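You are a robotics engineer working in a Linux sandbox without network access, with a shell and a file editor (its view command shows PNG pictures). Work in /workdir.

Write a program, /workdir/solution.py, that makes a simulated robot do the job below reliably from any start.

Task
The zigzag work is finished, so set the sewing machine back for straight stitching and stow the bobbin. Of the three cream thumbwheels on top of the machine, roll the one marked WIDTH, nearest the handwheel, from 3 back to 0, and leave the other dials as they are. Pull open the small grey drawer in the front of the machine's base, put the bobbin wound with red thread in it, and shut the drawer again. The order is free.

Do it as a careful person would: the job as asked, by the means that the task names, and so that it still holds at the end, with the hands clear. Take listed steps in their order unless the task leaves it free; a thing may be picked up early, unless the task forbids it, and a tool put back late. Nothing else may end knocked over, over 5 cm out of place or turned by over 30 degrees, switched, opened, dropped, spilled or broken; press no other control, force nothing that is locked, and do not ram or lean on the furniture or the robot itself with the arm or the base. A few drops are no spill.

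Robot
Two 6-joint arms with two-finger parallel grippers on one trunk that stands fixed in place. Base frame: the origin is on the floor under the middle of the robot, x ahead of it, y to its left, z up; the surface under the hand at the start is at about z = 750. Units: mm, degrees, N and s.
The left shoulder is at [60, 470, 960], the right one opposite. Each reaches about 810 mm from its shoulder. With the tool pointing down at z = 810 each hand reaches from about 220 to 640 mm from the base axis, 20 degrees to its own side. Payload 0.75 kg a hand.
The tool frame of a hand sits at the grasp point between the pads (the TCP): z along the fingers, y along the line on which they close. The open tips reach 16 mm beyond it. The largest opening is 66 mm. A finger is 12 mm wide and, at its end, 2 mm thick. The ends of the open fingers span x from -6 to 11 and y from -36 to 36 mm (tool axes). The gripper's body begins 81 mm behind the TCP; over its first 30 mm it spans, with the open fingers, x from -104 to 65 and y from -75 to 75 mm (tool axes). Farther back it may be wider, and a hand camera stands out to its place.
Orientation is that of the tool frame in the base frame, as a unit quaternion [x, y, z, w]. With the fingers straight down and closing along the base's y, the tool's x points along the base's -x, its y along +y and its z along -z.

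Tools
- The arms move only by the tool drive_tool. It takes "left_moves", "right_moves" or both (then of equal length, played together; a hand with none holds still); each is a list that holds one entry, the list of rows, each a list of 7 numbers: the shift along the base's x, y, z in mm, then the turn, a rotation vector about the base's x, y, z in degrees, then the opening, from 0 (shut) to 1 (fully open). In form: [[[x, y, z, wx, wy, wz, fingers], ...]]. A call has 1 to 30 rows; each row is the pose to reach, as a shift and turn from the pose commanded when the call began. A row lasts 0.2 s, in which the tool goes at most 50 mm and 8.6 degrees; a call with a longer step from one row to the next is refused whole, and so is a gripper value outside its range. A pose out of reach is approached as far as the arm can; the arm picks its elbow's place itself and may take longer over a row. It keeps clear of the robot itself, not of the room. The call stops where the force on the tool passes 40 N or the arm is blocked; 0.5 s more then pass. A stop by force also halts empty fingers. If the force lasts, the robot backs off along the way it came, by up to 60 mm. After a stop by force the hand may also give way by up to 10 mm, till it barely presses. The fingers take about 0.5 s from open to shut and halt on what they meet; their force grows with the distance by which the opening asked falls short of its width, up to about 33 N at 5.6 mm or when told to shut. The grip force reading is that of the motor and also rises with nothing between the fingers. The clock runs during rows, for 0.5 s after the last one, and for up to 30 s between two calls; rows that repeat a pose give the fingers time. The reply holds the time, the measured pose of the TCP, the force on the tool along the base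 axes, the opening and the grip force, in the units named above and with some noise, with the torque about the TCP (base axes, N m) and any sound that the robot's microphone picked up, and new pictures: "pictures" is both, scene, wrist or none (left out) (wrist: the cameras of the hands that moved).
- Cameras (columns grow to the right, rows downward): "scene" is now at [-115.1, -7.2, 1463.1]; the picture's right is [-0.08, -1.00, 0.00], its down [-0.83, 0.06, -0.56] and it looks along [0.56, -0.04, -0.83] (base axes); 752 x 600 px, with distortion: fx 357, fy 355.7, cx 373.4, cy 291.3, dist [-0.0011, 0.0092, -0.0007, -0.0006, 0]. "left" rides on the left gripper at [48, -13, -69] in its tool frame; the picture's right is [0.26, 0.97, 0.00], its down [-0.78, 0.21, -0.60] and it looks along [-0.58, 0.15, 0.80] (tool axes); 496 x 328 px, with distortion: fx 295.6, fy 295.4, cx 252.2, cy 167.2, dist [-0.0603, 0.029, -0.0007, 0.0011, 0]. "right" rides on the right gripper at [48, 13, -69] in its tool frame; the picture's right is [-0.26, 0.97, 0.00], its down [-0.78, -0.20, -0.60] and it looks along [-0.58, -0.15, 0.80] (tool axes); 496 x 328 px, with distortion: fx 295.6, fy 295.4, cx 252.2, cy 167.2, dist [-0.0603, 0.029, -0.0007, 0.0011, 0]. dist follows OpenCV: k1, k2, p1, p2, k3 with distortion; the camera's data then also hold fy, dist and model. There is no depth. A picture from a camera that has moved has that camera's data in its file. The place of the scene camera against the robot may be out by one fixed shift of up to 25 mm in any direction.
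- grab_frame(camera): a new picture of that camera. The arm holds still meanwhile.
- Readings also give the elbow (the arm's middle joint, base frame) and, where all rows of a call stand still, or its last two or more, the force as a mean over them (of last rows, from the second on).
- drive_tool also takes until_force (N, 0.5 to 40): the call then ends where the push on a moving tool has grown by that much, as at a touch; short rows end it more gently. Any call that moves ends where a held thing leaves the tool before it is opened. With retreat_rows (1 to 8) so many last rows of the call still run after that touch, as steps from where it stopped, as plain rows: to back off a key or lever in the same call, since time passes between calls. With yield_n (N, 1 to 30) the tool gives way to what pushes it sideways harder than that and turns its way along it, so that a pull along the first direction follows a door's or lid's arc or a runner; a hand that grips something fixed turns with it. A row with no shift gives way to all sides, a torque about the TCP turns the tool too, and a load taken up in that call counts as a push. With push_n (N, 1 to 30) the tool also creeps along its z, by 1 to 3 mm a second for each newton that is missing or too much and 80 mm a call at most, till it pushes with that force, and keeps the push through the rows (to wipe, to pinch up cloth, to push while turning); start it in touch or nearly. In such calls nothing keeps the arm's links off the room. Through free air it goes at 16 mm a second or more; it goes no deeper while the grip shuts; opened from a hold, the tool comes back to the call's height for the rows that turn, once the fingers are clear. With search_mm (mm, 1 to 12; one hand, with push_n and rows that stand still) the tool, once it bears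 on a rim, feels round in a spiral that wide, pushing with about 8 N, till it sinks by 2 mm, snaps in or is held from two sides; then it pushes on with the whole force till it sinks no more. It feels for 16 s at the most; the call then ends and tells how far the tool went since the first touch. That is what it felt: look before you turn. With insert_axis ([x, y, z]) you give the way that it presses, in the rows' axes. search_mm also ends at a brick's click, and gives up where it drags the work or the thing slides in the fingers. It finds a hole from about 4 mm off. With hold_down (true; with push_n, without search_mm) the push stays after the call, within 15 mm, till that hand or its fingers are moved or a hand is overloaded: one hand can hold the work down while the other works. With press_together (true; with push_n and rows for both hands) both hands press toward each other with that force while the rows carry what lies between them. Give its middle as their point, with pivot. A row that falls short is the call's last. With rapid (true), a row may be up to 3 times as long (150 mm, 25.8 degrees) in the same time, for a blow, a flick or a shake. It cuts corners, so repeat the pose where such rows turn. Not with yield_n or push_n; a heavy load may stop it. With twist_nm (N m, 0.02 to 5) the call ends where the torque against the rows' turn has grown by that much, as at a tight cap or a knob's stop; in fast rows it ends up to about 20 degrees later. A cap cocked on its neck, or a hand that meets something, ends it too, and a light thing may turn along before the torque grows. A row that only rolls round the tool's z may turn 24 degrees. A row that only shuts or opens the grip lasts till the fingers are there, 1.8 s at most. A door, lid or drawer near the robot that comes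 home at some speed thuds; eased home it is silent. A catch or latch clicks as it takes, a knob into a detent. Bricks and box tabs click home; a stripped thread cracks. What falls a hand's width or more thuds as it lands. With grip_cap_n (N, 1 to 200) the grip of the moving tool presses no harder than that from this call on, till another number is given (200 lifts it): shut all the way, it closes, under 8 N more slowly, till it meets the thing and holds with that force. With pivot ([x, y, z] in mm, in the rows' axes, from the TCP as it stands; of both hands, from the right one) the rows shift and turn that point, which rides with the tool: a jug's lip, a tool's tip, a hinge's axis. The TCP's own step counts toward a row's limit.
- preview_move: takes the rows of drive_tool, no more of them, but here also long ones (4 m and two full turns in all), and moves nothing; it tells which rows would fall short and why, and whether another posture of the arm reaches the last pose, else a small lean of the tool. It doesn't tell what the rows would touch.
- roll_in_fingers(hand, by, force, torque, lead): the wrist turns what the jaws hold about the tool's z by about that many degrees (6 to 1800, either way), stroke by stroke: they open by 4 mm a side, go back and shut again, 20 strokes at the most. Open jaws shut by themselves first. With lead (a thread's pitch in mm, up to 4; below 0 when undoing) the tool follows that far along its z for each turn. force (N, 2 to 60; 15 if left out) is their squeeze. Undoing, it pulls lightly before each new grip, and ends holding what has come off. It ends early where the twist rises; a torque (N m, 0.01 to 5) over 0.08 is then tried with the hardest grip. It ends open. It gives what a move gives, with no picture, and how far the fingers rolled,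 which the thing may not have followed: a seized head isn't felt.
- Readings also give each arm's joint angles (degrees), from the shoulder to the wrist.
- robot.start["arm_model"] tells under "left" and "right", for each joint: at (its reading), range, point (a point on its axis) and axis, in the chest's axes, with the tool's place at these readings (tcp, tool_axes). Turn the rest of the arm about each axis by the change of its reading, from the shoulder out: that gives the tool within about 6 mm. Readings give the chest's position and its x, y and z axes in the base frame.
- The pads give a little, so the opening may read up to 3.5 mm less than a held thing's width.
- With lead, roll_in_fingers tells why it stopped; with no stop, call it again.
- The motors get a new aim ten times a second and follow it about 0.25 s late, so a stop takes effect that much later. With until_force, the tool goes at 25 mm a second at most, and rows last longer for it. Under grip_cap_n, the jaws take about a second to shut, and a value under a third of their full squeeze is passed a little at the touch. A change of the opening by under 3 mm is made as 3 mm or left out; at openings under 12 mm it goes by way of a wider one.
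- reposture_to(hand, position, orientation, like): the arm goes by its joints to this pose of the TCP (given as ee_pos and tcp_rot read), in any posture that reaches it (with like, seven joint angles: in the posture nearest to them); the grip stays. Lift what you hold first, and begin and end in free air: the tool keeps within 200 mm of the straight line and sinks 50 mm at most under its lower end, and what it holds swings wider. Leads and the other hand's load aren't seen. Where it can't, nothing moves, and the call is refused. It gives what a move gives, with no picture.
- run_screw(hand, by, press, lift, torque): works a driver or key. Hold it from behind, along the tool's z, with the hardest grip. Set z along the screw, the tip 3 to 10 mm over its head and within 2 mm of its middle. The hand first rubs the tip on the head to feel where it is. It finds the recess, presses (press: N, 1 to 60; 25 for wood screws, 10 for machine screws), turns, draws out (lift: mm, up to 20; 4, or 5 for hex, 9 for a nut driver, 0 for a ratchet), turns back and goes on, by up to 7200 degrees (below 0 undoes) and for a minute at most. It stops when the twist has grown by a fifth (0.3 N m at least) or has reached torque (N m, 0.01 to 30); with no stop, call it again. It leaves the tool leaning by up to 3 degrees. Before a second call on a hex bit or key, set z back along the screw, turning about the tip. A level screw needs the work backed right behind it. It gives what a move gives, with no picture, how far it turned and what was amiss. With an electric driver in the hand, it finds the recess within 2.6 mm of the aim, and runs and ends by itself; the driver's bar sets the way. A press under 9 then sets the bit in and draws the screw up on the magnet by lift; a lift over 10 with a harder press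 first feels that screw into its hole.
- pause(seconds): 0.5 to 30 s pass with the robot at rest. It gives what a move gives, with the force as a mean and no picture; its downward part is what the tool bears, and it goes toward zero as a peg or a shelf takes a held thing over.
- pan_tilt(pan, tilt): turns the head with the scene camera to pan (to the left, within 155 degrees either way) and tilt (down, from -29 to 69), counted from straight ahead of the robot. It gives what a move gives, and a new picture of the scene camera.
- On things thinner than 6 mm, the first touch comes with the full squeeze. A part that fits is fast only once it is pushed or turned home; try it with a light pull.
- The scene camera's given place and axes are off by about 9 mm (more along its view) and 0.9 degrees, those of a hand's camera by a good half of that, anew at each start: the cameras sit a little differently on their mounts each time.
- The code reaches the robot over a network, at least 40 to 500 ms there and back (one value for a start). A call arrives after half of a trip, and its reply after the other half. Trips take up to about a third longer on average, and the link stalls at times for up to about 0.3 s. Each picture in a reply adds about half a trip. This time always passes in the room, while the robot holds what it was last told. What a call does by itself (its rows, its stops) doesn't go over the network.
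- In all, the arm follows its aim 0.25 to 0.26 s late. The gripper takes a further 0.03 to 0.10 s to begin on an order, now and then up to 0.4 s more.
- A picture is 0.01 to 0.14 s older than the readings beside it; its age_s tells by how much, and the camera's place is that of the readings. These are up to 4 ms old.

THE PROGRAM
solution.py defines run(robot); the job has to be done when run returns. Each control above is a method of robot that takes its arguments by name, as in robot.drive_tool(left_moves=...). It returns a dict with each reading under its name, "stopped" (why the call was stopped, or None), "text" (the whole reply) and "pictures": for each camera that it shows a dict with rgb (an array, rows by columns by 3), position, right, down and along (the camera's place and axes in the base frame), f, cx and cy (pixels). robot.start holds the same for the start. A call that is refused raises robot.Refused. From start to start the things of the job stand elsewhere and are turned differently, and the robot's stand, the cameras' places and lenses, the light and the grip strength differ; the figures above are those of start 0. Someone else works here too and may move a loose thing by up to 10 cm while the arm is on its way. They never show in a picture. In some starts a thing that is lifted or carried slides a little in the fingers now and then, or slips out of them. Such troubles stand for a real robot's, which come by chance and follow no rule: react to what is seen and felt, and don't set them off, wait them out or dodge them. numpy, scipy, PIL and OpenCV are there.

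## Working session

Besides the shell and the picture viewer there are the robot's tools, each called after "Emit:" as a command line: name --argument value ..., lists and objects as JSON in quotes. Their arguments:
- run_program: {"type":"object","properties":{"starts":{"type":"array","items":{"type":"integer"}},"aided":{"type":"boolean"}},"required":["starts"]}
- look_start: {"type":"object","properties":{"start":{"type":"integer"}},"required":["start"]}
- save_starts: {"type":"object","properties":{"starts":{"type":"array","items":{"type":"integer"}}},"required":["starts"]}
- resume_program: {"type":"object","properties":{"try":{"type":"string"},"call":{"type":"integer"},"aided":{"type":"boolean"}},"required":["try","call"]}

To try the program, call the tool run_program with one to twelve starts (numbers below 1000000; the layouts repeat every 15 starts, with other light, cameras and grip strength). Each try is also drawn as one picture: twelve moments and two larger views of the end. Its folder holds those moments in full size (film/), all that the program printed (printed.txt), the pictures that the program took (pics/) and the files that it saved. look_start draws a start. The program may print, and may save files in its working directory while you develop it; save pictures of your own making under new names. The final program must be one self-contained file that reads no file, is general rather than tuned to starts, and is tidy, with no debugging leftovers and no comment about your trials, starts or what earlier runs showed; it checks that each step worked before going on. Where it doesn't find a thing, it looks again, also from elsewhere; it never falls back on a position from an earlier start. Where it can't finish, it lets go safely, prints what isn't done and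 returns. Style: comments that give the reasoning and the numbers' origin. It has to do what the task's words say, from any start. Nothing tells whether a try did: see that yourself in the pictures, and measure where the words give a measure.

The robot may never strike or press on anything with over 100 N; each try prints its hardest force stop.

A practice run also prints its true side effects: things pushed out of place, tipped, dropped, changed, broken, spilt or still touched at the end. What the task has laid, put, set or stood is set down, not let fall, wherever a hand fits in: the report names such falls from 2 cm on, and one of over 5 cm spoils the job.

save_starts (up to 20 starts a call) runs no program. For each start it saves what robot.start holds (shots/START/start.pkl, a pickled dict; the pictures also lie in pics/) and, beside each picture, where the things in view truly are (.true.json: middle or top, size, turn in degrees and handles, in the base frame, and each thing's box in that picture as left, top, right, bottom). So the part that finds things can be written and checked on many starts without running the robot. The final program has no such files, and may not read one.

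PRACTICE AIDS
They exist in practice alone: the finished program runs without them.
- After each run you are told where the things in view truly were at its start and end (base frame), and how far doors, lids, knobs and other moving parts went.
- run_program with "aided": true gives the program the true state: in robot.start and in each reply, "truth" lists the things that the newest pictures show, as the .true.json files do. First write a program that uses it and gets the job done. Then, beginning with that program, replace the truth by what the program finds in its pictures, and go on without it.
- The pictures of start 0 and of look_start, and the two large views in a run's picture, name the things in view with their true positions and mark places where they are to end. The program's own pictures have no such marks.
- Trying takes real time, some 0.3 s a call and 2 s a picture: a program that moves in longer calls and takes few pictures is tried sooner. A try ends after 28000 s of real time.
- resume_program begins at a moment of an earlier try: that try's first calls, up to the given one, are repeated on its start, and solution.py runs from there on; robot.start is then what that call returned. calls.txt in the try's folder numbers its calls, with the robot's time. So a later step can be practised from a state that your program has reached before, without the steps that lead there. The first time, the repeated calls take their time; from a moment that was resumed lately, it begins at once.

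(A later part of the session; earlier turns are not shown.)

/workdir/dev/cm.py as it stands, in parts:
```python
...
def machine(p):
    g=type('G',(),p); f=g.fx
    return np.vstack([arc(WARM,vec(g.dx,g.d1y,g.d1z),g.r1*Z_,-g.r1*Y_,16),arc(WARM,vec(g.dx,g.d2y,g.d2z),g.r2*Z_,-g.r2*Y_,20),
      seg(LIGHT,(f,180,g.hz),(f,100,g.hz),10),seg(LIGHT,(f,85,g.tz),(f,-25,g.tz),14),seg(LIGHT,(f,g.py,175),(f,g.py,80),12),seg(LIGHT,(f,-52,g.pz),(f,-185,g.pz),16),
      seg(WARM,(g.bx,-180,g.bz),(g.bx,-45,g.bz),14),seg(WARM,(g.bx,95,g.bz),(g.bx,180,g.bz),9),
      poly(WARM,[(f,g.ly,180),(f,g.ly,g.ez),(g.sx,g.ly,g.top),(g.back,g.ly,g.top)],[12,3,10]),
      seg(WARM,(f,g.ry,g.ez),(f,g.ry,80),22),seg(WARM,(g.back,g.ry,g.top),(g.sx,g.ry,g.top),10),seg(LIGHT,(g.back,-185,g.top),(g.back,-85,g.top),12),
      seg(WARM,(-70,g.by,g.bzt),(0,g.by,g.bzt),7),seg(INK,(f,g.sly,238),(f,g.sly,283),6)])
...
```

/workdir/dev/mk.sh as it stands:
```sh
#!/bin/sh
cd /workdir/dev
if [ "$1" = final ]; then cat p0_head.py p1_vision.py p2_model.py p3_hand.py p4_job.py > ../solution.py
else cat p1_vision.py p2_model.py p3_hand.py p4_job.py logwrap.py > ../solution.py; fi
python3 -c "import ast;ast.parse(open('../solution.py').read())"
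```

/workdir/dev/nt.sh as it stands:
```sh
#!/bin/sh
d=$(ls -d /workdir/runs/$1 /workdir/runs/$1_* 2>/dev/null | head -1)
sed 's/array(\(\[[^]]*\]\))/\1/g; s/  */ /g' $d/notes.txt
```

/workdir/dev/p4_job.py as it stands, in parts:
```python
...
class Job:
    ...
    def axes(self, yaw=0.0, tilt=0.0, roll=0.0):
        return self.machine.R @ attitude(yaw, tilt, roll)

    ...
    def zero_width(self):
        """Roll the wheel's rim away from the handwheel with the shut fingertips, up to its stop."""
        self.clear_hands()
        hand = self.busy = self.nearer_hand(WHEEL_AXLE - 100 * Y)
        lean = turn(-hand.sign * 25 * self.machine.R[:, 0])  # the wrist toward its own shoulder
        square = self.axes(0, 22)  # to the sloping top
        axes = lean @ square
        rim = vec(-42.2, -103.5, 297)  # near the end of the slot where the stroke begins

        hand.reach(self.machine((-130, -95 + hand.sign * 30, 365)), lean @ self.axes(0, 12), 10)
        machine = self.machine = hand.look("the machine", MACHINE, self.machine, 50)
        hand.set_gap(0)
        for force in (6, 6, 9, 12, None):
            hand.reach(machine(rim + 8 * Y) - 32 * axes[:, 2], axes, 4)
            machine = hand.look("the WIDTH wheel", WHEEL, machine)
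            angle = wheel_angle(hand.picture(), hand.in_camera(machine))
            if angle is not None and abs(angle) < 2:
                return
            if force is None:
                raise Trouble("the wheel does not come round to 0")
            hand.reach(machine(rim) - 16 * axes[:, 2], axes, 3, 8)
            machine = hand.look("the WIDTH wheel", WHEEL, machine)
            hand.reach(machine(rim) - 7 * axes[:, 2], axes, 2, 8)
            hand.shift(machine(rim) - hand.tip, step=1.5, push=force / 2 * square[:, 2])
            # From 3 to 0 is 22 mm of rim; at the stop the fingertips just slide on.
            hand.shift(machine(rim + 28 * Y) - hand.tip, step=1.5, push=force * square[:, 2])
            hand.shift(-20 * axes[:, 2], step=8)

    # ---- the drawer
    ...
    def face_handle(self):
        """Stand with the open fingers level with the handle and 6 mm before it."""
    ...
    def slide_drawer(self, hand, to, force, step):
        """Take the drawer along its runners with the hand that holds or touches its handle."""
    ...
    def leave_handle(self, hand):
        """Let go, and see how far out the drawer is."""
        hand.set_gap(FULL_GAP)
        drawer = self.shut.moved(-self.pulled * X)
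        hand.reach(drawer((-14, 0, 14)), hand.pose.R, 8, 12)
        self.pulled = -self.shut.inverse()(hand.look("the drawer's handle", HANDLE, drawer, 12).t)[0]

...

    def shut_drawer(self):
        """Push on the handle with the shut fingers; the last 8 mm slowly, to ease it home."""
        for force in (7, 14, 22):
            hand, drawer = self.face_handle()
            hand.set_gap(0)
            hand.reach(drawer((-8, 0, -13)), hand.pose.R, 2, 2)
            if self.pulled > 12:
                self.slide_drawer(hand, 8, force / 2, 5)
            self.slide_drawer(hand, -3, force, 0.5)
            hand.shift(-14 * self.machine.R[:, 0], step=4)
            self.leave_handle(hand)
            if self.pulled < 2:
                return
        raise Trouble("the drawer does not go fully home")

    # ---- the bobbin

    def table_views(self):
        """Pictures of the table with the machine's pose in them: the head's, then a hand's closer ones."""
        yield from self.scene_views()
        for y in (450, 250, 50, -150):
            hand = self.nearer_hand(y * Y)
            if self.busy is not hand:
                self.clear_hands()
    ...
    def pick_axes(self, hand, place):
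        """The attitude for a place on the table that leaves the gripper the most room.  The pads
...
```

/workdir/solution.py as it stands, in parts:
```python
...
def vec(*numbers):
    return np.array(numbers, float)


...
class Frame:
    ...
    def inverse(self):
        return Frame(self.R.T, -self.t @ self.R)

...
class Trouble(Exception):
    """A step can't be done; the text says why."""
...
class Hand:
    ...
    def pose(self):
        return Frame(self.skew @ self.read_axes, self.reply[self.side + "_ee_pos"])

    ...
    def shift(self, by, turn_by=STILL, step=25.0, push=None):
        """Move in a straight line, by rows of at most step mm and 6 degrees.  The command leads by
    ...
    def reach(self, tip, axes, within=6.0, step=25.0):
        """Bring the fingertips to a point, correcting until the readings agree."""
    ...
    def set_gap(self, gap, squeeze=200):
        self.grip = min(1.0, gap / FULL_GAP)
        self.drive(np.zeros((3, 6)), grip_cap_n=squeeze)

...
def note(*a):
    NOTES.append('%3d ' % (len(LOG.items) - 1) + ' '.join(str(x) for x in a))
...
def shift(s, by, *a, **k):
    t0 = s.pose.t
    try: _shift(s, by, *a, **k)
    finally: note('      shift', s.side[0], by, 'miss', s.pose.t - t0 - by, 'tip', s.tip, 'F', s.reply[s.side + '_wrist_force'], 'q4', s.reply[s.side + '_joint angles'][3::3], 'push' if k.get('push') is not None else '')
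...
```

```bash
cd /workdir/dev; ./nt.sh 016_start17 | grep -v -e " reach " -e "  find " | awk '$1<=32' | cut -c1-175; ./nt.sh 016_start17 | grep -v -e " reach " -e "  find " | awk '$1>=88' | cut -c1-175
```

```text
 0 find 78 20 agree 1.00 n 78
 0 find 78 20 agree 1.00 n 78
 1 shift l [ 1. 285.2 -45.6] miss [-2.8 1.9 4.5] tip [ 297.2 471.7 1146.5] F [10.0, -0.5, 10.5] q4 [89.6, -0.5] 
 1 == clear_hands None pulled 0.0 t 4.2
 2 find 199 (150, 300, 0) agree 0.95 n 199
 2 == find_machine None pulled 0.0 t None
 2 == attempt True pulled 0.0 t None
 2 == clear_hands None pulled 0.0 t None
 3 shift r [ 75.3 326.2 -28. ] miss [-1.5 -0.6 -6.5] tip [ 373.2 -137.8 1108.4] F [-10.9, -12.0, -9.4] q4 [78.6, 43.0] 
 4 find 199 50 agree 0.93 n 123
 4 locate r ([499.4, 7.1, 748.8], [-3.1, 16.5, -1.2], 'tip', [-129.1, -141.6, 360.3], 'skew', [-0. , 0.6, 2.2]) dial=43.8 awer=0.0 bob=[468.0, 368.0, 756.0] t0
 5 gap (0,) 0.0 24.3
 6 shift r [ 70.5 33.3 -37.3] miss [-1.2 -2.5 -3.2] tip [ 445.8 -104.5 1069.4] F [-13.3, -14.2, -7.5] q4 [76.9, 47.6] 
 7 shift r [1.4 2.6 3.2] miss [2. 0.4 0.7] tip [ 449.3 -101.4 1073.4] F [-13.3, -15.1, -10.3] q4 [75.4, 47.7] 
 8 find 287 8 agree 0.95 n 56
 8 locate r ([496.9, 4.4, 750.8], [-2.5, -2.7, 2. ], 'tip', [ -49.5, -104.8, 322.9], 'skew', [-0.4, 1. , 1.7]) dial=43.8 awer=0.0 bob=[468.0, 368.0, 756.0] t0
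 9 wheel_angle 15.25 dial=43.8 awer=0.0 bob=[468.0, 368.0, 756.0] t0
 10 shift r [ 1.4 -5.1 -12.6] miss [-0.4 1.9 -1.6] tip [ 450.3 -104.5 1059.6] F [14.9, 14.5, 7.9] q4 [77.9, 47.7] 
 11 find 287 8 agree 0.82 n 39
 11 locate r ([496.5, 4.2, 750.9], [-0.4, -0.2, 0.1], 'tip', [ -48.2, -108. , 308.6], 'skew', [-0.6, 1.2, 1.4]) dial=43.8 awer=0.0 bob=[468.0, 368.0, 756.0] t0
 12 shift r [ 3.4 1.9 -5.7] miss [-1.4 -1.4 4. ] tip [ 452.4 -104.1 1057.8] F [1.9, 2.7, 6.6] q4 [78.4, 47.5] 
 13 shift r [ 1.3 1.2 -4.1] miss [0.1 0.1 2.2] tip [ 453.9 -102.8 1056. ] F [2.4, 2.8, 8.2] q4 [78.7, 47.5] 
 14 shift r [-0.2 -0.1 -2.2] miss [-0.5 0.1 0.3] tip [ 453.1 -102.8 1054.1] F [10.5, 8.2, 3.9] q4 [79.1, 47.1] 
 15 shift r [ 3.1 2.7 -6.2] miss [-0.3 -0.9 0.6] tip [ 455.9 -101. 1048.5] F [-5.3, -2.9, 2.2] q4 [79.1, 47.3] push
 16 shift r [-0.2 28.9 -0.6] miss [ 0.4 0.3 -3.4] tip [ 456.1 -71.8 1044.4] F [-15.7, -15.1, -3.5] q4 [73.6, 50.4] push
 17 shift r [-7.3 -8. 16.8] miss [ 1.2 1.4 -7.2] tip [ 449.8 -78.6 1053.9] F [4.4, 6.3, -4.0] q4 [73.5, 50.4] 
 18 shift r [ -5.5 -26.3 20.8] miss [0.6 0.8 4.4] tip [ 445.1 -103.9 1079.2] F [15.8, 15.0, 5.1] q4 [75.7, 48.1] 
 19 shift r [-0.7 -0.9 -4.5] miss [-0.5 -1.5 -1.2] tip [ 443.8 -106.4 1073.5] F [16.3, 15.3, 8.9] q4 [77.0, 47.9] 
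 20 find 287 8 agree 0.97 n 61
 20 locate r ([497. , 3.6, 750.1], [ 0.5, -0.5, -0.8], 'tip', [ -55.5, -109.3, 323.4], 'skew', [-0.8, 1.4, 1.3]) dial=1.7 awer=0.0 bob=[468.0, 368.0, 756.0] t0
 21 wheel_angle 2.0 dial=1.7 awer=0.0 bob=[468.0, 368.0, 756.0] t0
 22 shift r [ 7.3 -0.3 -13. ] miss [-1.7 -1.1 7.2] tip [ 449.4 -108.2 1067.7] F [2.4, 3.8, 7.8] q4 [78.0, 47.6] 
 23 shift r [ 1.5 1.1 -7.2] miss [-0.1 -0.9 0.1] tip [ 450.8 -108. 1060.6] F [2.1, 2.5, 8.7] q4 [79.0, 47.4] 
 24 find 287 8 agree 0.89 n 55
 24 locate r ([497.2, 3.7, 749.6], [ 0.1, 0.1, -0.5], 'tip', [ -48.5, -110.8, 310.7], 'skew', [-0.8, 1.4, 1.3]) dial=1.7 awer=0.0 bob=[468.0, 368.0, 756.0] t0
 25 shift r [ 3.6 4.7 -7.8] miss [ 0.2 -0.5 -0.5] tip [ 454.6 -103.8 1052. ] F [-7.2, -6.0, -0.6] q4 [79.1, 47.4] 
 26 shift r [ 2.4 3.2 -5.4] miss [-0.5 0.2 1.3] tip [ 456.5 -100.3 1047.9] F [-5.4, -7.1, 4.4] q4 [79.0, 47.5] push
 27 shift r [-0.1 27.7 -1.4] miss [ 6. -5.6 2.9] tip [ 462.6 -78.3 1049.5] F [-12.9, -18.0, 0.1] q4 [73.3, 50.7] push
 28 shift r [-7.3 -8. 16.8] miss [ 0.1 4. -2.7] tip [ 455.4 -82.3 1063.5] F [1.2, 0.8, -7.5] q4 [73.0, 50.9] 
 29 shift r [-10.4 -23.1 9.9] miss [0.2 1.3 3.3] tip [ 445.3 -104. 1076.8] F [15.8, 16.1, 7.1] q4 [77.5, 49.6] 
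 30 find 287 8 agree 0.98 n 61
 30 locate r ([499.5, 4.8, 750.2], [2.4, 1.1, 0.6], 'tip', [ -56.5, -108.2, 327. ], 'skew', [-0.9, 1.4, 0.9]) dial=-0.0 awer=0.0 bob=[468.0, 368.0, 756.0] t0
 31 wheel_angle 0.5 dial=-0.0 awer=0.0 bob=[468.0, 368.0, 756.0] t0
 31 == zero_width None pulled 0.0 t 55.0
 31 == attempt True pulled 0.0 t 55.0
 32 shift r [-19.4 -19.1 41.9] miss [ 1. 0.1 -1.2] tip [ 426.5 -123.9 1117.7] F [-1.8, 0.0, -9.9] q4 [75.4, 49.3] 
 88 find 88 20 agree 1.00 n 88
 88 locate l ([312.9, 40.7, 784.4], [ 0.8, 5.5, -1. ], 'tip', [-27. , -5. , 48.9], 'skew', [ 0.7, -1.8, -0.3]) dial=-0.0 awer=90.9 bob=[387.0, 22.0, 776.0] t0
 89 shift l [ 14.8 5.6 -33.6] miss [-1.3 0.4 -1.5] tip [297.6 40.9 796.8] F [-7.3, 13.4, 1.8] q4 [89.9, -102.5] 
 90 find 88 8 agree 1.00 n 88
 90 locate l ([312.6, 36.8, 785.7], [-0.3, -3.9, 1.3], 'tip', [-14.9, 4.1, 11.2], 'skew', [ 0.5, -1.8, -0. ]) dial=-0.0 awer=90.9 bob=[387.0, 22.0, 776.0] t0
 91 shift l [ 1. -4.1 -24.2] miss [-0.4 1.6 -0. ] tip [298.2 38.2 772.6] F [-5.9, 13.9, 4.8] q4 [89.4, -101.7] 
 92 find 88 8 agree 0.99 n 88
 92 locate l ([313.7, 36.6, 786.7], [ 1.1, -0.2, 1. ], 'tip', [-15.3, 1.5, -14. ], 'skew', [ 0.1, -1.9, 0.1]) dial=-0.0 awer=90.9 bob=[387.0, 22.0, 776.0] t0
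 92 == face_handle pulled 90.1 t 174.9
 93 gap (0,) 0.0 25.3
 94 shift l [ 6.8 -0.1 1.2] miss [-0.3 -1.5 1.1] tip [305.4 34.9 774.7] F [-7.5, 14.5, 2.8] q4 [88.1, -102.6] 
 95 shift l [82.1 1.5 0. ] miss [-4.1 -1.3 -1.2] tip [383.3 35.1 773.5] F [-13.9, 15.1, 1.9] q4 [76.1, -113.4] push
 95 == slide_drawer None pulled 12.2 t 183.2
 96 shift l [7.6 0.1 0. ] miss [4.1 0.6 0.3] tip [394.9 35.8 773.8] F [-14.9, 15.2, 2.7] q4 [73.9, -114.8] 
 97 shift l [7.6 0.1 0. ] miss [-5.1 -0.4 -0.2] tip [397.4 35.6 773.5] F [-20.2, 19.5, 2.6] q4 [73.0, -115.1] 
 97 shift l [15.2 0.3 0. ] miss [-1. 0.1 0.1] tip [397.4 35.6 773.5] F [-20.2, 19.5, 2.6] q4 [73.0, -115.1] push
 97 == slide_drawer None pulled -1.9 t 192.0
 98 shift l [-14. -0.3 -0. ] miss [ 9.2 3.4 -1.7] tip [392.6 38.7 771.9] F [11.8, -17.3, -6.8] q4 [74.8, -114.1] 
 99 gap (66.0,) 65.6 0.2
100 shift l [-0.6 -1.7 27. ] miss [ 1.1 0.4 -2.1] tip [392.9 37.2 797.3] F [-0.6, 2.0, -8.4] q4 [74.0, -114.3] 
101 find 88 12 agree 0.94 n 88
101 locate l ([402.3, 35.9, 786.3], [-3.5, -1.1, 0.9], 'tip', [-9.4, 1.3, 11.6], 'skew', [-0.1, -1.9, 0.6]) dial=-0.0 awer=0.0 bob=[478.0, 23.0, 776.0] t0
101 == leave_handle None pulled 1.6 t 198.3
101 == shut_drawer None pulled 1.6 t 198.3
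101 == attempt True pulled 1.6 t 198.3
102 shift l [-12.9 0.1 48.3] miss [ 0.4 -0.4 -0.7] tip [380.3 36.6 845.4] F [0.0, 1.5, -7.3] q4 [73.9, -114.7] 
103 shift l [-51.5 -1. 33.4] miss [-0. -2.2 3.8] tip [328.9 33.4 882.7] F [9.9, -17.1, -3.3] q4 [78.7, -109.6] 
103 == back_off None pulled 1.6 t 201.9
104 shift l [-32.5 163.9 112.6] miss [ 1.8 -2.6 8.6] tip [ 293. 199.3 1002.6] F [7.6, -12.1, 1.8] q4 [101.5, -33.5] 
104 == gate None pulled 1.6 t 206.1
105 shift l [ 14.4 275.4 139.8] miss [-0.1 0.8 1.3] tip [ 299.9 470.8 1143.3] F [-9.2, -1.6, -11.7] q4 [89.0, -0.3] 
105 == clear_hands None pulled 1.6 t 210.3
105 == attempt True pulled 1.6 t 210.3
```

```bash
cd /workdir/dev; for d in ../runs/01[56]_*; do r=$(basename $d); echo "$r $(./nt.sh $r | grep -e '== slide_drawer' -e '== leave_handle' -e '== face_handle' | sed 's/.*== \(.\)[a-z_]* .*pulled \([-0-9.]*\) .*/\1\2/' | tr '\n' ' ') | $(./nt.sh $r | grep 'find 287' | sed 's/.*agree //; s/ n /\//' | tr '\n' ' ')"; done; for r in 016_start12 016_start7; do ./nt.sh $r | grep -B3 -A3 thud | cut -c1-150; done; for r in 016_start11 016_start9 016_start12; do ./nt.sh $r | grep -A3 "push" | head -6| cut -c1-150; done
```

```text
015_start1 f-0.0 s80.7 s89.8 l90.6 f89.6 s9.2 s-2.6 l0.4  | 0.91/56 0.88/48 1.00/59 
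015_start14 f-0.0 s82.8 s88.1 l88.2 f88.1 s11.3 s-1.8 l0.3  | 0.99/74 0.85/53 0.93/59 
015_start4 f-0.0 s79.4 s89.0 l88.2 f88.8 s13.8 s-1.0 l-0.2  | 0.97/70 0.88/49 0.99/72 
015_start8 f-0.0 s83.4 l82.8 f83.6 s10.8 s-3.1 l-0.5  | 0.90/61 0.90/62 0.94/67 
016_start10 f-0.0 s85.2 l84.3 f85.7 s8.7 s-1.9 l0.5  | 0.93/60 0.89/64 0.90/79 
016_start11 f-0.0 s80.7 s86.5 l86.6 f86.2 s12.4 s-2.2 l1.0  | 0.96/73 0.94/69 0.96/73 
016_start12 f-0.0 s79.9 s88.3 l87.8 f88.2 s9.6 s-3.8 l0.5  | 0.96/53 0.92/48 0.96/53 
016_start13 f-0.0 s83.9 l84.3 f84.5 s9.3 s-3.4 l-0.0  | 0.96/55 0.89/56 0.97/62 
016_start15 f-0.0 s82.0 s85.8 l87.0 f87.1 s10.4 s-2.7 l0.4  | 0.95/85 0.90/69 0.97/91 
016_start17 f-0.0 s79.7 s89.8 l91.7 f90.1 s12.2 s-1.9 l1.6  | 0.95/56 0.82/39 0.97/61 0.89/55 0.98/61 
016_start18 f-0.0 s79.7 s87.5 l88.1 f87.7 s12.1 s-2.7 l0.4  | 0.96/71 0.87/46 0.92/73 
016_start20 f-0.0 s81.2 s88.5 l87.4 f88.8 s10.1 s-2.8 l-0.2  | 0.86/56 0.89/55 0.93/55 
016_start23 f-0.0 s86.0 l85.6 f86.3 s11.0 s-1.5 l-0.9  | 0.95/80 0.89/64 0.97/80 
016_start6 f-0.0 s85.8 l85.7 f85.7 s11.8 s-1.5 l0.6  | 0.98/53 0.90/58 0.96/56 
016_start7 f-0.0 s84.5 l84.5 f84.6 s8.8 s-3.1 l0.1  | 1.00/53 0.84/51 0.84/58 
016_start9 f-0.0 s83.2 l82.9 f83.1 s8.0 s-2.9 l0.7  | 0.96/72 0.91/67 0.95/74 
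 81 reach l [259.8 32.4 773.9] err [-1.5 -0.9 -0.1] F [-4.6, 14.8, 3.5] gap 0.0
 82 shift l [80.2 2.7 0. ] miss [-1.4 -1.8 -1.2] tip [336.9 32.4 772.5] F [-10.9, 17.1, 3.1] q4 [83.6, -105.1] push
 82 == slide_drawer None pulled 9.6 t 164.9
 83 !! ['heard: thud'] None
 83 shift l [12.6 0.4 0. ] miss [0.7 0.9 0.5] tip [350.3 33.8 773. ] F [-12.4, 12.1, 1.4] q4 [82.0, -106.6] push
 83 == slide_drawer None pulled -3.8 t 171.3
 84 shift l [-14. -0.5 -0. ] miss [ 4.8 3.1 -5.7] tip [341. 36.5 767.2] F [10.1, -17.7, -6.0] q4 [83.4, -105.4] 
 83 reach l [254.5 20.5 775.5] err [-1. -0.7 0.5] F [-2.6, 8.4, 1.3] gap 0.0
 84 shift l [76.6 0.1 0. ] miss [-0.8 -0.7 -0.2] tip [329.2 19.1 775.7] F [-9.8, 17.1, 2.4] q4 [81.7, -104.3] push
 84 == slide_drawer None pulled 8.8 t 171.2
 85 !! ['heard: thud'] None
 85 shift l [11.8 0. 0. ] miss [ 0.2 1.8 -0.4] tip [341.1 21. 775.2] F [-12.8, 17.2, 2.1] q4 [80.3, -106.2] push
 85 == slide_drawer None pulled -3.1 t 177.2
 86 shift l [-14. -0. -0.] miss [ 6.3 2.7 -4. ] tip [333.4 23.9 771.3] F [7.7, -17.6, -5.3] q4 [81.3, -104.8] 
 13 shift r [ 2.4 2.8 -6.1] miss [-0.5 -0.3 0.8] tip [ 460.7 -104.5 1042.3] F [-3.9, -4.4, 8.1] q4 [76.9, 45.5] push
 14 shift r [ 0.4 28.2 -0.8] miss [ 0. 0.1 -1.9] tip [ 461.1 -76.2 1039.7] F [-15.9, -14.7, -4.1] q4 [71.5, 48.3] push
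 15 shift r [-7.5 -7.9 16.8] miss [ 2.3 0.4 -5.7] tip [ 455.8 -83.8 1050.7] F [5.9, 7.0, -3.9] q4 [71.3, 48.4] 
 16 shift r [ -6.6 -25. 17.7] miss [-0.2 0.8 3. ] tip [ 449. -108.1 1071.4] F [14.7, 14.5, 5.8] q4 [73.8, 46.6] 
 16 reach r [ 449.2 -108.9 1068.4] err [-0.2 0.8 3. ] F [14.7, 14.5, 5.8] gap 0.0
--
 11 shift r [ 2.2 3.4 -6.1] miss [-0.8 -0.1 0.6] tip [ 458.7 -105.8 1044.6] F [-8.6, -7.7, 3.6] q4 [77.4, 45.0] push
 12 shift r [ 0.8 28.1 -0.6] miss [ 2.1 -0.4 -1.7] tip [ 461.6 -78. 1042.4] F [-15.1, -14.1, -4.2] q4 [71.9, 48.0] push
 13 shift r [-7.5 -7.8 16.8] miss [ 1. 0.4 -5.9] tip [ 455. -85.6 1053.2] F [8.2, 7.3, -0.9] q4 [71.7, 48.5] 
 14 shift r [ -7.5 -24.6 17.8] miss [2. 1.4 3.7] tip [ 449.7 -108.6 1074.8] F [14.8, 13.4, 4.6] q4 [74.5, 46.6] 
 15 shift r [-2.2 -1.6 -3.8] miss [-0.6 -0.6 -0.4] tip [ 446.8 -110.9 1070.5] F [15.9, 13.3, 7.5] q4 [75.9, 46.6] 
--
 11 shift r [ 3.7 4.2 -5.7] miss [-1.7 -0.4 -0.5] tip [ 408. -108.6 1042.1] F [-14.1, -13.4, -0.3] q4 [86.8, 53.7] push
 12 shift r [ 0.8 28.5 0.5] miss [ 2.3 -0.2 -2.3] tip [ 411.2 -80.3 1040.3] F [-11.8, -14.4, -5.3] q4 [81.3, 56.6] push
 13 shift r [-7.2 -8.1 16.8] miss [ 2.4 1.5 -4.1] tip [ 406.3 -86.9 1053. ] F [5.7, 7.2, -4.1] q4 [80.8, 56.5] 
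 14 shift r [ -8.4 -26.1 16.5] miss [-0.4 0.6 4.3] tip [ 397.6 -112.4 1073.8] F [12.6, 14.4, 4.8] q4 [83.5, 54.7] 
 15 shift r [ 0.4 -0.7 -4.3] miss [-0.6 -1.1 -0.6] tip [ 397.3 -114.3 1068.8] F [12.4, 15.2, 6.8] q4 [84.4, 54.5] 
--
```

```bash
cd /workdir/dev; python3 - <<'EOF'
s=open('p4_job.py').read()
s=s.replace('''            hand.shift(-20 * axes[:, 2], step=8)
''','''            hand.shift(-20 * square[:, 2], step=8)  # square off the rim, so as not to roll it back
''')
a=s.index("    def shut_drawer(self):"); b=s.index("    # ---- the bobbin")
s=s[:a]+'''    def shut_drawer(self):
        """Push on the handle with the shut fingers, the last 12 mm at 5 mm a second to ease it
        home.  The soft arm presses about 1 N harder for each mm that it is sent beyond."""
        for beyond in (7, 14, 22):
            hand, drawer = self.face_handle()
            hand.set_gap(0)
            hand.reach(drawer((-8, 0, -13)), hand.pose.R, 2, 2)
            if self.pulled > 16:
                self.slide_drawer(hand, 12, 3, 5)
            self.slide_drawer(hand, -beyond, 3, 1)
            hand.shift(-14 * self.machine.R[:, 0], step=4)
            self.leave_handle(hand)
            if self.pulled < 2.5:  # the pictures tell it to about 1.5 mm
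                return
        raise Trouble("the drawer does not go fully home")

'''+s[b:]
open('p4_job.py','w').write(s)
EOF
cat > faults.py <<'EOF'

# ---- practice only: injected faults
_carry = Job.carry
def carry(s, hand, seat, axes):
    if not FAULTS: return _carry(s, hand, seat, axes)
    kind, *arg = FAULTS.pop(0); note('#### FAULT', kind, arg)
    x, y, _ = s.machine.inverse()(hand.tip)
    hand.reach(hand.tip + 18 * Z, hand.pose.R, 8, 10)
    if kind == 'move':
        ax = s.pick_axes(hand, vec(*arg, 0))
        hand.reach(s.machine((x, max(y, 330), 25)), hand.pose.R, 10, 15)
        hand.reach(s.machine((arg[0], max(arg[1], 330), 25)), ax, 10, 15)
        hand.reach(s.machine((*arg, 22)), ax, 4, 15)
        hand.reach(s.machine((*arg, 8)), ax, 3, 5)
        hand.set_gap(36); hand.reach(hand.tip + 40 * Z, ax, 14, 8); s.parted_at = None
    else:
        hand.reach(s.machine((-157, y, 22)), hand.pose.R, 10, 15)
        hand.reach(s.machine((-157, max(arg[1], 145), 25)), axes, 10, 15)
        hand.reach(s.machine((-157, max(arg[1], 145), arg[2])), axes, 10, 15)
        hand.reach(s.machine(arg), axes, 6, 15)
        s.parted_at = s.machine.inverse()(hand.tip)
        if kind == 'slip': hand.set_gap(30); hand.set_gap(0, 15)
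    raise Trouble('injected')
Job.carry = carry
_fb = find_bobbin
def find_bobbin(pic, *a, **k):
    if BLIND and pic.rgb.shape[0] > 400: return None
    return _fb(pic, *a, **k)
_run2 = run
def run(robot):
    global FAULTS, BLIND
    b = [t for t in robot.start['truth'] if t['name'] == 'bobbin' and t['centre'][2] == 756][0]['centre']
    FAULTS, BLIND = PLAN[(int(b[0]), int(b[1]))]; FAULTS = list(FAULTS)
    _run2(robot)
EOF
cat > plan.py <<'EOF'
PLAN = {(399,322): ([('move',-40,235),('move',55,450),('move',-160,300),('move',-130,195)], False),
        (435,315): ([('slip',-157,200,22),('hold',-157,145,70),('slip',-157,145,70),('slip',-135,30,70)], False),
        (455,368): ([('slip',-157,145,45)], True),
        (453,279): ([('move',30,470),('slip',-150,100,72),('hold',-132,0,70)], False)}
EOF
./mk.sh; cat plan.py faults.py >> ../solution.py
```

```text
(no output)
```

Emit:
run_program --starts '[0,1,4,8]' --aided true

```text
start 0: the program ran to its end; ended at 501 s after 214 calls; force stops 0; side effects: none; picture: runs/017_start0/film.png
truly, at the start (base frame, mm): stitch width dial middle [409.0, -93.0, 1020.0], turned to 43.8 degrees (shut 0.0, open 88.0); accessory drawer middle [416.0, 25.0, 778.0], slid to 0.0 (shut 0.0, open 95.0); bobbin middle [399.0, 322.0, 756.0], turned 144.0 degrees; handwheel middle [454.0, -203.0, 987.0], turned to -0.0 degrees (shut 0.0, open 360.0); sewing pedal middle [399.0, -400.0, 787.0], turned to -0.0 degrees (shut 0.0, open 12.0); winder spindle middle [444.0, -112.0, 1054.0], turned to 0.0 degrees (shut 0.0, open 360.0); thread tension dial middle [408.0, 105.0, 1020.0], turned to 41.1 degrees (shut 0.0, open 110.0); foot control middle [400.0, -400.0, 763.0], turned -90.0 degrees; stitch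 length dial middle [381.0, -90.0, 984.0], turned to 100.0 degrees (shut 0.0, open 200.0); power switch middle [435.0, -196.0, 855.0], slid to -0.0 (shut 0.0, open 9.0); stitch selector dial middle [381.0, -121.0, 904.0], turned to 60.0 degrees (shut 0.0, open 180.0); felt pen middle [239.0, 650.0, 756.0], turned -90.0 degrees
truly, at the end (base frame, mm): stitch width dial middle [409.0, -92.0, 1020.0], turned to -0.0 degrees (shut 0.0, open 88.0); accessory drawer middle [416.0, 25.0, 778.0], slid to 0.0 (shut 0.0, open 95.0); handwheel middle [454.0, -202.0, 987.0], turned to 0.0 degrees (shut 0.0, open 360.0); sewing pedal middle [399.0, -400.0, 787.0], turned to -0.0 degrees (shut 0.0, open 12.0); winder spindle middle [444.0, -112.0, 1054.0], turned to -0.0 degrees (shut 0.0, open 360.0); thread tension dial middle [408.0, 105.0, 1020.0], turned to 41.1 degrees (shut 0.0, open 110.0); foot control middle [400.0, -400.0, 763.0], turned -90.0 degrees; stitch length dial middle [381.0, -90.0, 984.0], turned to 100.0 degrees (shut 0.0, open 200.0); power switch middle [435.0, -196.0, 855.0], slid to -0.0 (shut 0.0, open 9.0); stitch selector dial middle [381.0, -121.0, 904.0], turned to 60.0 degrees (shut 0.0, open 180.0); felt pen middle [239.0, 650.0, 756.0], turned -90.0 degrees
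truly, parts that move: stitch width dial turns from 0 (shut) to 88 (open) degrees: 43.8 at the start, 0 to 43.8 on the way, -0 at the end; accessory drawer slides from 0 (shut) to 95 (open) mm: 0 at the start, 0 to 90.3 on the way, 0 at the end; handwheel turns from 0 (shut) to 360 (open) degrees: -0 at the start, -0 to -0 on the way, 0 at the end; sewing pedal turns from 0 (shut) to 12 (open) degrees: -0 at the start, -0 to -0 on the way, -0 at the end; winder spindle turns from 0 (shut) to 360 (open) degrees: 0 at the start, 0 to 0 on the way, -0 at the end; thread tension dial turns from 0 (shut) to 110 (open) degrees: 41.1 at the start, 41.1 to 41.1 on the way, 41.1 at the end; stitch length dial turns from 0 (shut) to 200 (open) degrees: 100 at the start, 100 to 100 on the way, 100 at the end; power switch slides from 0 (shut) to 9 (open) mm: -0 at the start, -0 to -0 on the way, -0 at the end

start 1: the program ran to its end; ended at 470 s after 195 calls; force stops 0; side effects: bobbin was let fall 4 cm into its place; picture: runs/017_start1/film.png
truly, at the start (base frame, mm): stitch width dial middle [459.0, -93.0, 1020.0], turned to 43.8 degrees (shut 0.0, open 88.0); accessory drawer middle [466.0, 25.0, 778.0], slid to 0.0 (shut 0.0, open 95.0); bobbin middle [435.0, 315.0, 756.0], turned 24.0 degrees; handwheel middle [504.0, -203.0, 987.0], turned to -0.0 degrees (shut 0.0, open 360.0); sewing pedal middle [449.0, -400.0, 787.0], turned to -0.0 degrees (shut 0.0, open 12.0); winder spindle middle [494.0, -112.0, 1054.0], turned to 0.0 degrees (shut 0.0, open 360.0); thread tension dial middle [458.0, 105.0, 1020.0], turned to 41.1 degrees (shut 0.0, open 110.0); foot control middle [450.0, -400.0, 763.0], turned -90.0 degrees; stitch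 length dial middle [431.0, -90.0, 984.0], turned to 100.0 degrees (shut 0.0, open 200.0); felt pen middle [289.0, 650.0, 756.0], turned -90.0 degrees; pen cap middle [228.0, 650.0, 757.0], turned -90.0 degrees; stitch selector dial middle [431.0, -121.0, 904.0], turned to 60.0 degrees (shut 0.0, open 180.0)
truly, at the end (base frame, mm): stitch width dial middle [470.0, -104.0, 1020.0], turned to -0.0 degrees (shut 0.0, open 88.0); accessory drawer middle [469.0, 13.0, 778.0], slid to 14.1 (shut 0.0, open 95.0); bobbin middle [460.0, 8.0, 776.0], turned 100.0 degrees; handwheel middle [510.0, -216.0, 987.0], turned to -0.0 degrees (shut 0.0, open 360.0); sewing pedal middle [449.0, -400.0, 787.0], turned to -0.0 degrees (shut 0.0, open 12.0); winder spindle middle [504.0, -126.0, 1054.0], turned to 0.0 degrees (shut 0.0, open 360.0); stitch length dial middle [442.0, -101.0, 984.0], turned to 100.0 degrees (shut 0.0, open 200.0); foot control middle [450.0, -400.0, 763.0], turned -90.0 degrees; felt pen middle [289.0, 650.0, 756.0], turned -90.0 degrees; thread tension dial middle [479.0, 93.0, 1020.0], turned to 41.1 degrees (shut 0.0, open 110.0); stitch selector dial middle [441.0, -131.0, 904.0], turned to 60.0 degrees (shut 0.0, open 180.0); pen cap middle [228.0, 650.0, 757.0], turned -90.0 degrees
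truly, parts that move: stitch width dial turns from 0 (shut) to 88 (open) degrees: 43.8 at the start, 0 to 43.8 on the way, -0 at the end; accessory drawer slides from 0 (shut) to 95 (open) mm: 0 at the start, 0 to 89.1 on the way, 14.1 at the end; handwheel turns from 0 (shut) to 360 (open) degrees: -0 at the start, -0 to -0 on the way, -0 at the end; sewing pedal turns from 0 (shut) to 12 (open) degrees: -0 at the start, -0 to -0 on the way, -0 at the end; winder spindle turns from 0 (shut) to 360 (open) degrees: 0 at the start, 0 to 0 on the way, 0 at the end; thread tension dial turns from 0 (shut) to 110 (open) degrees: 41.1 at the start, 41.1 to 41.1 on the way, 41.1 at the end; stitch length dial turns from 0 (shut) to 200 (open) degrees: 100 at the start, 100 to 100 on the way, 100 at the end; stitch selector dial turns from 0 (shut) to 180 (open) degrees: 60 at the start, 60 to 60 on the way, 60 at the end

start 4: the program ran to its end; ended at 326 s after 146 calls; force stops 0; side effects: none; picture: runs/017_start4/film.png
truly, at the start (base frame, mm): stitch width dial middle [459.0, -93.0, 1020.0], turned to 43.8 degrees (shut 0.0, open 88.0); accessory drawer middle [466.0, 25.0, 778.0], slid to 0.0 (shut 0.0, open 95.0); bobbin middle [455.0, 368.0, 756.0], turned 77.0 degrees; thread take-up lever middle [441.0, 151.0, 1022.0], slid to 0.0 (shut 0.0, open 34.0); thread tension dial middle [458.0, 105.0, 1020.0], turned to 41.1 degrees (shut 0.0, open 110.0); needle position dial middle [458.0, 18.0, 1020.0], turned to 24.0 degrees (shut 0.0, open 48.0); spool cap middle [528.0, -2.0, 1042.0], turned -91.0 degrees; carrying handle middle [541.0, 8.0, 1040.0], turned to -0.0 degrees (shut 0.0, open 90.0); spool pin middle [528.0,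 -23.0, 1042.0], turned to -0.0 degrees (shut 0.0, open 80.0); stitch length dial middle [431.0, -90.0, 984.0], turned to 100.0 degrees (shut 0.0, open 200.0); thread spool middle [528.0, -34.0, 1041.0], turned -180.0 degrees; winder spindle middle [494.0, -112.0, 1054.0], turned to 0.0 degrees (shut 0.0, open 360.0); handwheel middle [504.0, -203.0, 987.0], turned to -0.0 degrees (shut 0.0, open 360.0); reverse lever middle [432.0, -73.0, 910.0], slid to -0.0 (shut 0.0, open 20.0); sewing pedal middle [449.0, -400.0, 787.0], turned to -0.0 degrees (shut 0.0, open 12.0); sewing machine middle [500.0, 0.0, 902.0], turned -90.0 degrees
truly, at the end (base frame, mm): stitch width dial middle [459.0, -93.0, 1020.0], turned to -0.0 degrees (shut 0.0, open 88.0); accessory drawer middle [466.0, 25.0, 778.0], slid to -0.0 (shut 0.0, open 95.0); handwheel middle [505.0, -203.0, 987.0], turned to 0.0 degrees (shut 0.0, open 360.0); sewing pedal middle [449.0, -400.0, 787.0], turned to -0.0 degrees (shut 0.0, open 12.0); thread tension dial middle [459.0, 105.0, 1020.0], turned to 41.1 degrees (shut 0.0, open 110.0); winder spindle middle [494.0, -112.0, 1054.0], turned to 0.0 degrees (shut 0.0, open 360.0); foot control middle [450.0, -400.0, 763.0], turned -90.0 degrees; felt pen middle [289.0, 650.0, 756.0], turned -90.0 degrees; stitch length dial middle [432.0, -90.0, 984.0], turned to 100.0 degrees (shut 0.0, open 200.0); pen cap middle [228.0, 650.0, 757.0], turned -90.0 degrees
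truly, parts that move: stitch width dial turns from 0 (shut) to 88 (open) degrees: 43.8 at the start, 0 to 43.8 on the way, -0 at the end; accessory drawer slides from 0 (shut) to 95 (open) mm: 0 at the start, 0 to 89.7 on the way, -0 at the end; thread take-up lever slides from 0 (shut) to 34 (open) mm: 0 at the start, 0 to 0.1 on the way, 0.1 at the end; thread tension dial turns from 0 (shut) to 110 (open) degrees: 41.1 at the start, 41.1 to 41.1 on the way, 41.1 at the end; needle position dial turns from 0 (shut) to 48 (open) degrees: 24 at the start, 24 to 24 on the way, 24 at the end; carrying handle turns from 0 (shut) to 90 (open) degrees: -0 at the start, -0 to -0 on the way, -0 at the end; spool pin turns from 0 (shut) to 80 (open) degrees: -0 at the start, -0 to -0 on the way, -0 at the end; stitch length dial turns from 0 (shut) to 200 (open) degrees: 100 at the start, 100 to 100 on the way, 100 at the end

start 8: the program ran to its end; ended at 647 s after 292 calls; force stops 1, the hardest at 40 N; side effects: none; picture: runs/017_start8/film.png
truly, at the start (base frame, mm): stitch width dial middle [459.0, -193.0, 1020.0], turned to 43.8 degrees (shut 0.0, open 88.0); accessory drawer middle [466.0, -75.0, 778.0], slid to 0.0 (shut 0.0, open 95.0); bobbin middle [453.0, 279.0, 756.0], turned -11.0 degrees; needle position dial middle [458.0, -82.0, 1020.0], turned to 24.0 degrees (shut 0.0, open 48.0); stitch length dial middle [431.0, -190.0, 984.0], turned to 100.0 degrees (shut 0.0, open 200.0); winder spindle middle [494.0, -212.0, 1054.0], turned to 0.0 degrees (shut 0.0, open 360.0); thread tension dial middle [458.0, 5.0, 1020.0], turned to 41.1 degrees (shut 0.0, open 110.0); spool pin middle [528.0, -123.0, 1042.0], turned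 to -0.0 degrees (shut 0.0, open 80.0); thread spool middle [528.0, -134.0, 1041.0], turned -180.0 degrees; spool cap middle [528.0, -102.0, 1042.0], turned -91.0 degrees; carrying handle middle [541.0, -92.0, 1040.0], turned to -0.0 degrees (shut 0.0, open 90.0); reverse lever middle [432.0, -173.0, 910.0], slid to -0.0 (shut 0.0, open 20.0); stitch selector dial middle [431.0, -221.0, 904.0], turned to 60.0 degrees (shut 0.0, open 180.0); handwheel middle [504.0, -303.0, 987.0], turned to -0.0 degrees (shut 0.0, open 360.0); sewing machine middle [500.0, -100.0, 902.0], turned -90.0 degrees; felt pen middle [289.0, 550.0, 756.0], turned -90.0 degrees
truly, at the end (base frame, mm): stitch width dial middle [460.0, -190.0, 1020.0], turned to -0.0 degrees (shut 0.0, open 88.0); accessory drawer middle [464.0, -73.0, 778.0], slid to 0.0 (shut 0.0, open 95.0); bobbin middle [291.0, -97.0, 760.0], turned -84.0 degrees; handwheel middle [510.0, -299.0, 987.0], turned to 0.0 degrees (shut 0.0, open 360.0); winder spindle middle [496.0, -209.0, 1054.0], turned to 0.0 degrees (shut 0.0, open 360.0); stitch length dial middle [433.0, -189.0, 984.0], turned to 100.0 degrees (shut 0.0, open 200.0); stitch selector dial middle [434.0, -220.0, 904.0], turned to 60.0 degrees (shut 0.0, open 180.0); sewing pedal middle [449.0, -500.0, 787.0], turned to -0.0 degrees (shut 0.0, open 12.0); reverse lever middle [433.0, -172.0, 910.0], slid to -0.0 (shut 0.0, open 20.0); felt pen middle [289.0, 550.0, 756.0], turned -90.0 degrees; foot control middle [450.0, -500.0, 763.0], turned -90.0 degrees; pen cap middle [228.0, 550.0, 757.0], turned -90.0 degrees; thread spool middle [528.0, -129.0, 1041.0], turned -178.0 degrees; spool pin middle [528.0, -118.0, 1042.0], turned to -0.0 degrees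 (shut 0.0, open 80.0); needle position dial middle [456.0, -80.0, 1020.0], turned to 24.0 degrees (shut 0.0, open 48.0); spool cap middle [527.0, -98.0, 1042.0], turned -171.0 degrees
truly, parts that move: stitch width dial turns from 0 (shut) to 88 (open) degrees: 43.8 at the start, 0 to 43.8 on the way, -0 at the end; accessory drawer slides from 0 (shut) to 95 (open) mm: 0 at the start, 0 to 95 on the way, 0 at the end; needle position dial turns from 0 (shut) to 48 (open) degrees: 24 at the start, 24 to 24 on the way, 24 at the end; stitch length dial turns from 0 (shut) to 200 (open) degrees: 100 at the start, 100 to 100 on the way, 100 at the end; winder spindle turns from 0 (shut) to 360 (open) degrees: 0 at the start, 0 to 0 on the way, 0 at the end; thread tension dial turns from 0 (shut) to 110 (open) degrees: 41.1 at the start, 41.1 to 41.1 on the way, 41.1 at the end; spool pin turns from 0 (shut) to 80 (open) degrees: -0 at the start, -0 to -0 on the way, -0 at the end; carrying handle turns from 0 (shut) to 90 (open) degrees: -0 at the start, -0 to -0 on the way, -0 at the end
Not done: the red bobbin is not in the drawer: the bobbin is no longer where it was seen
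```

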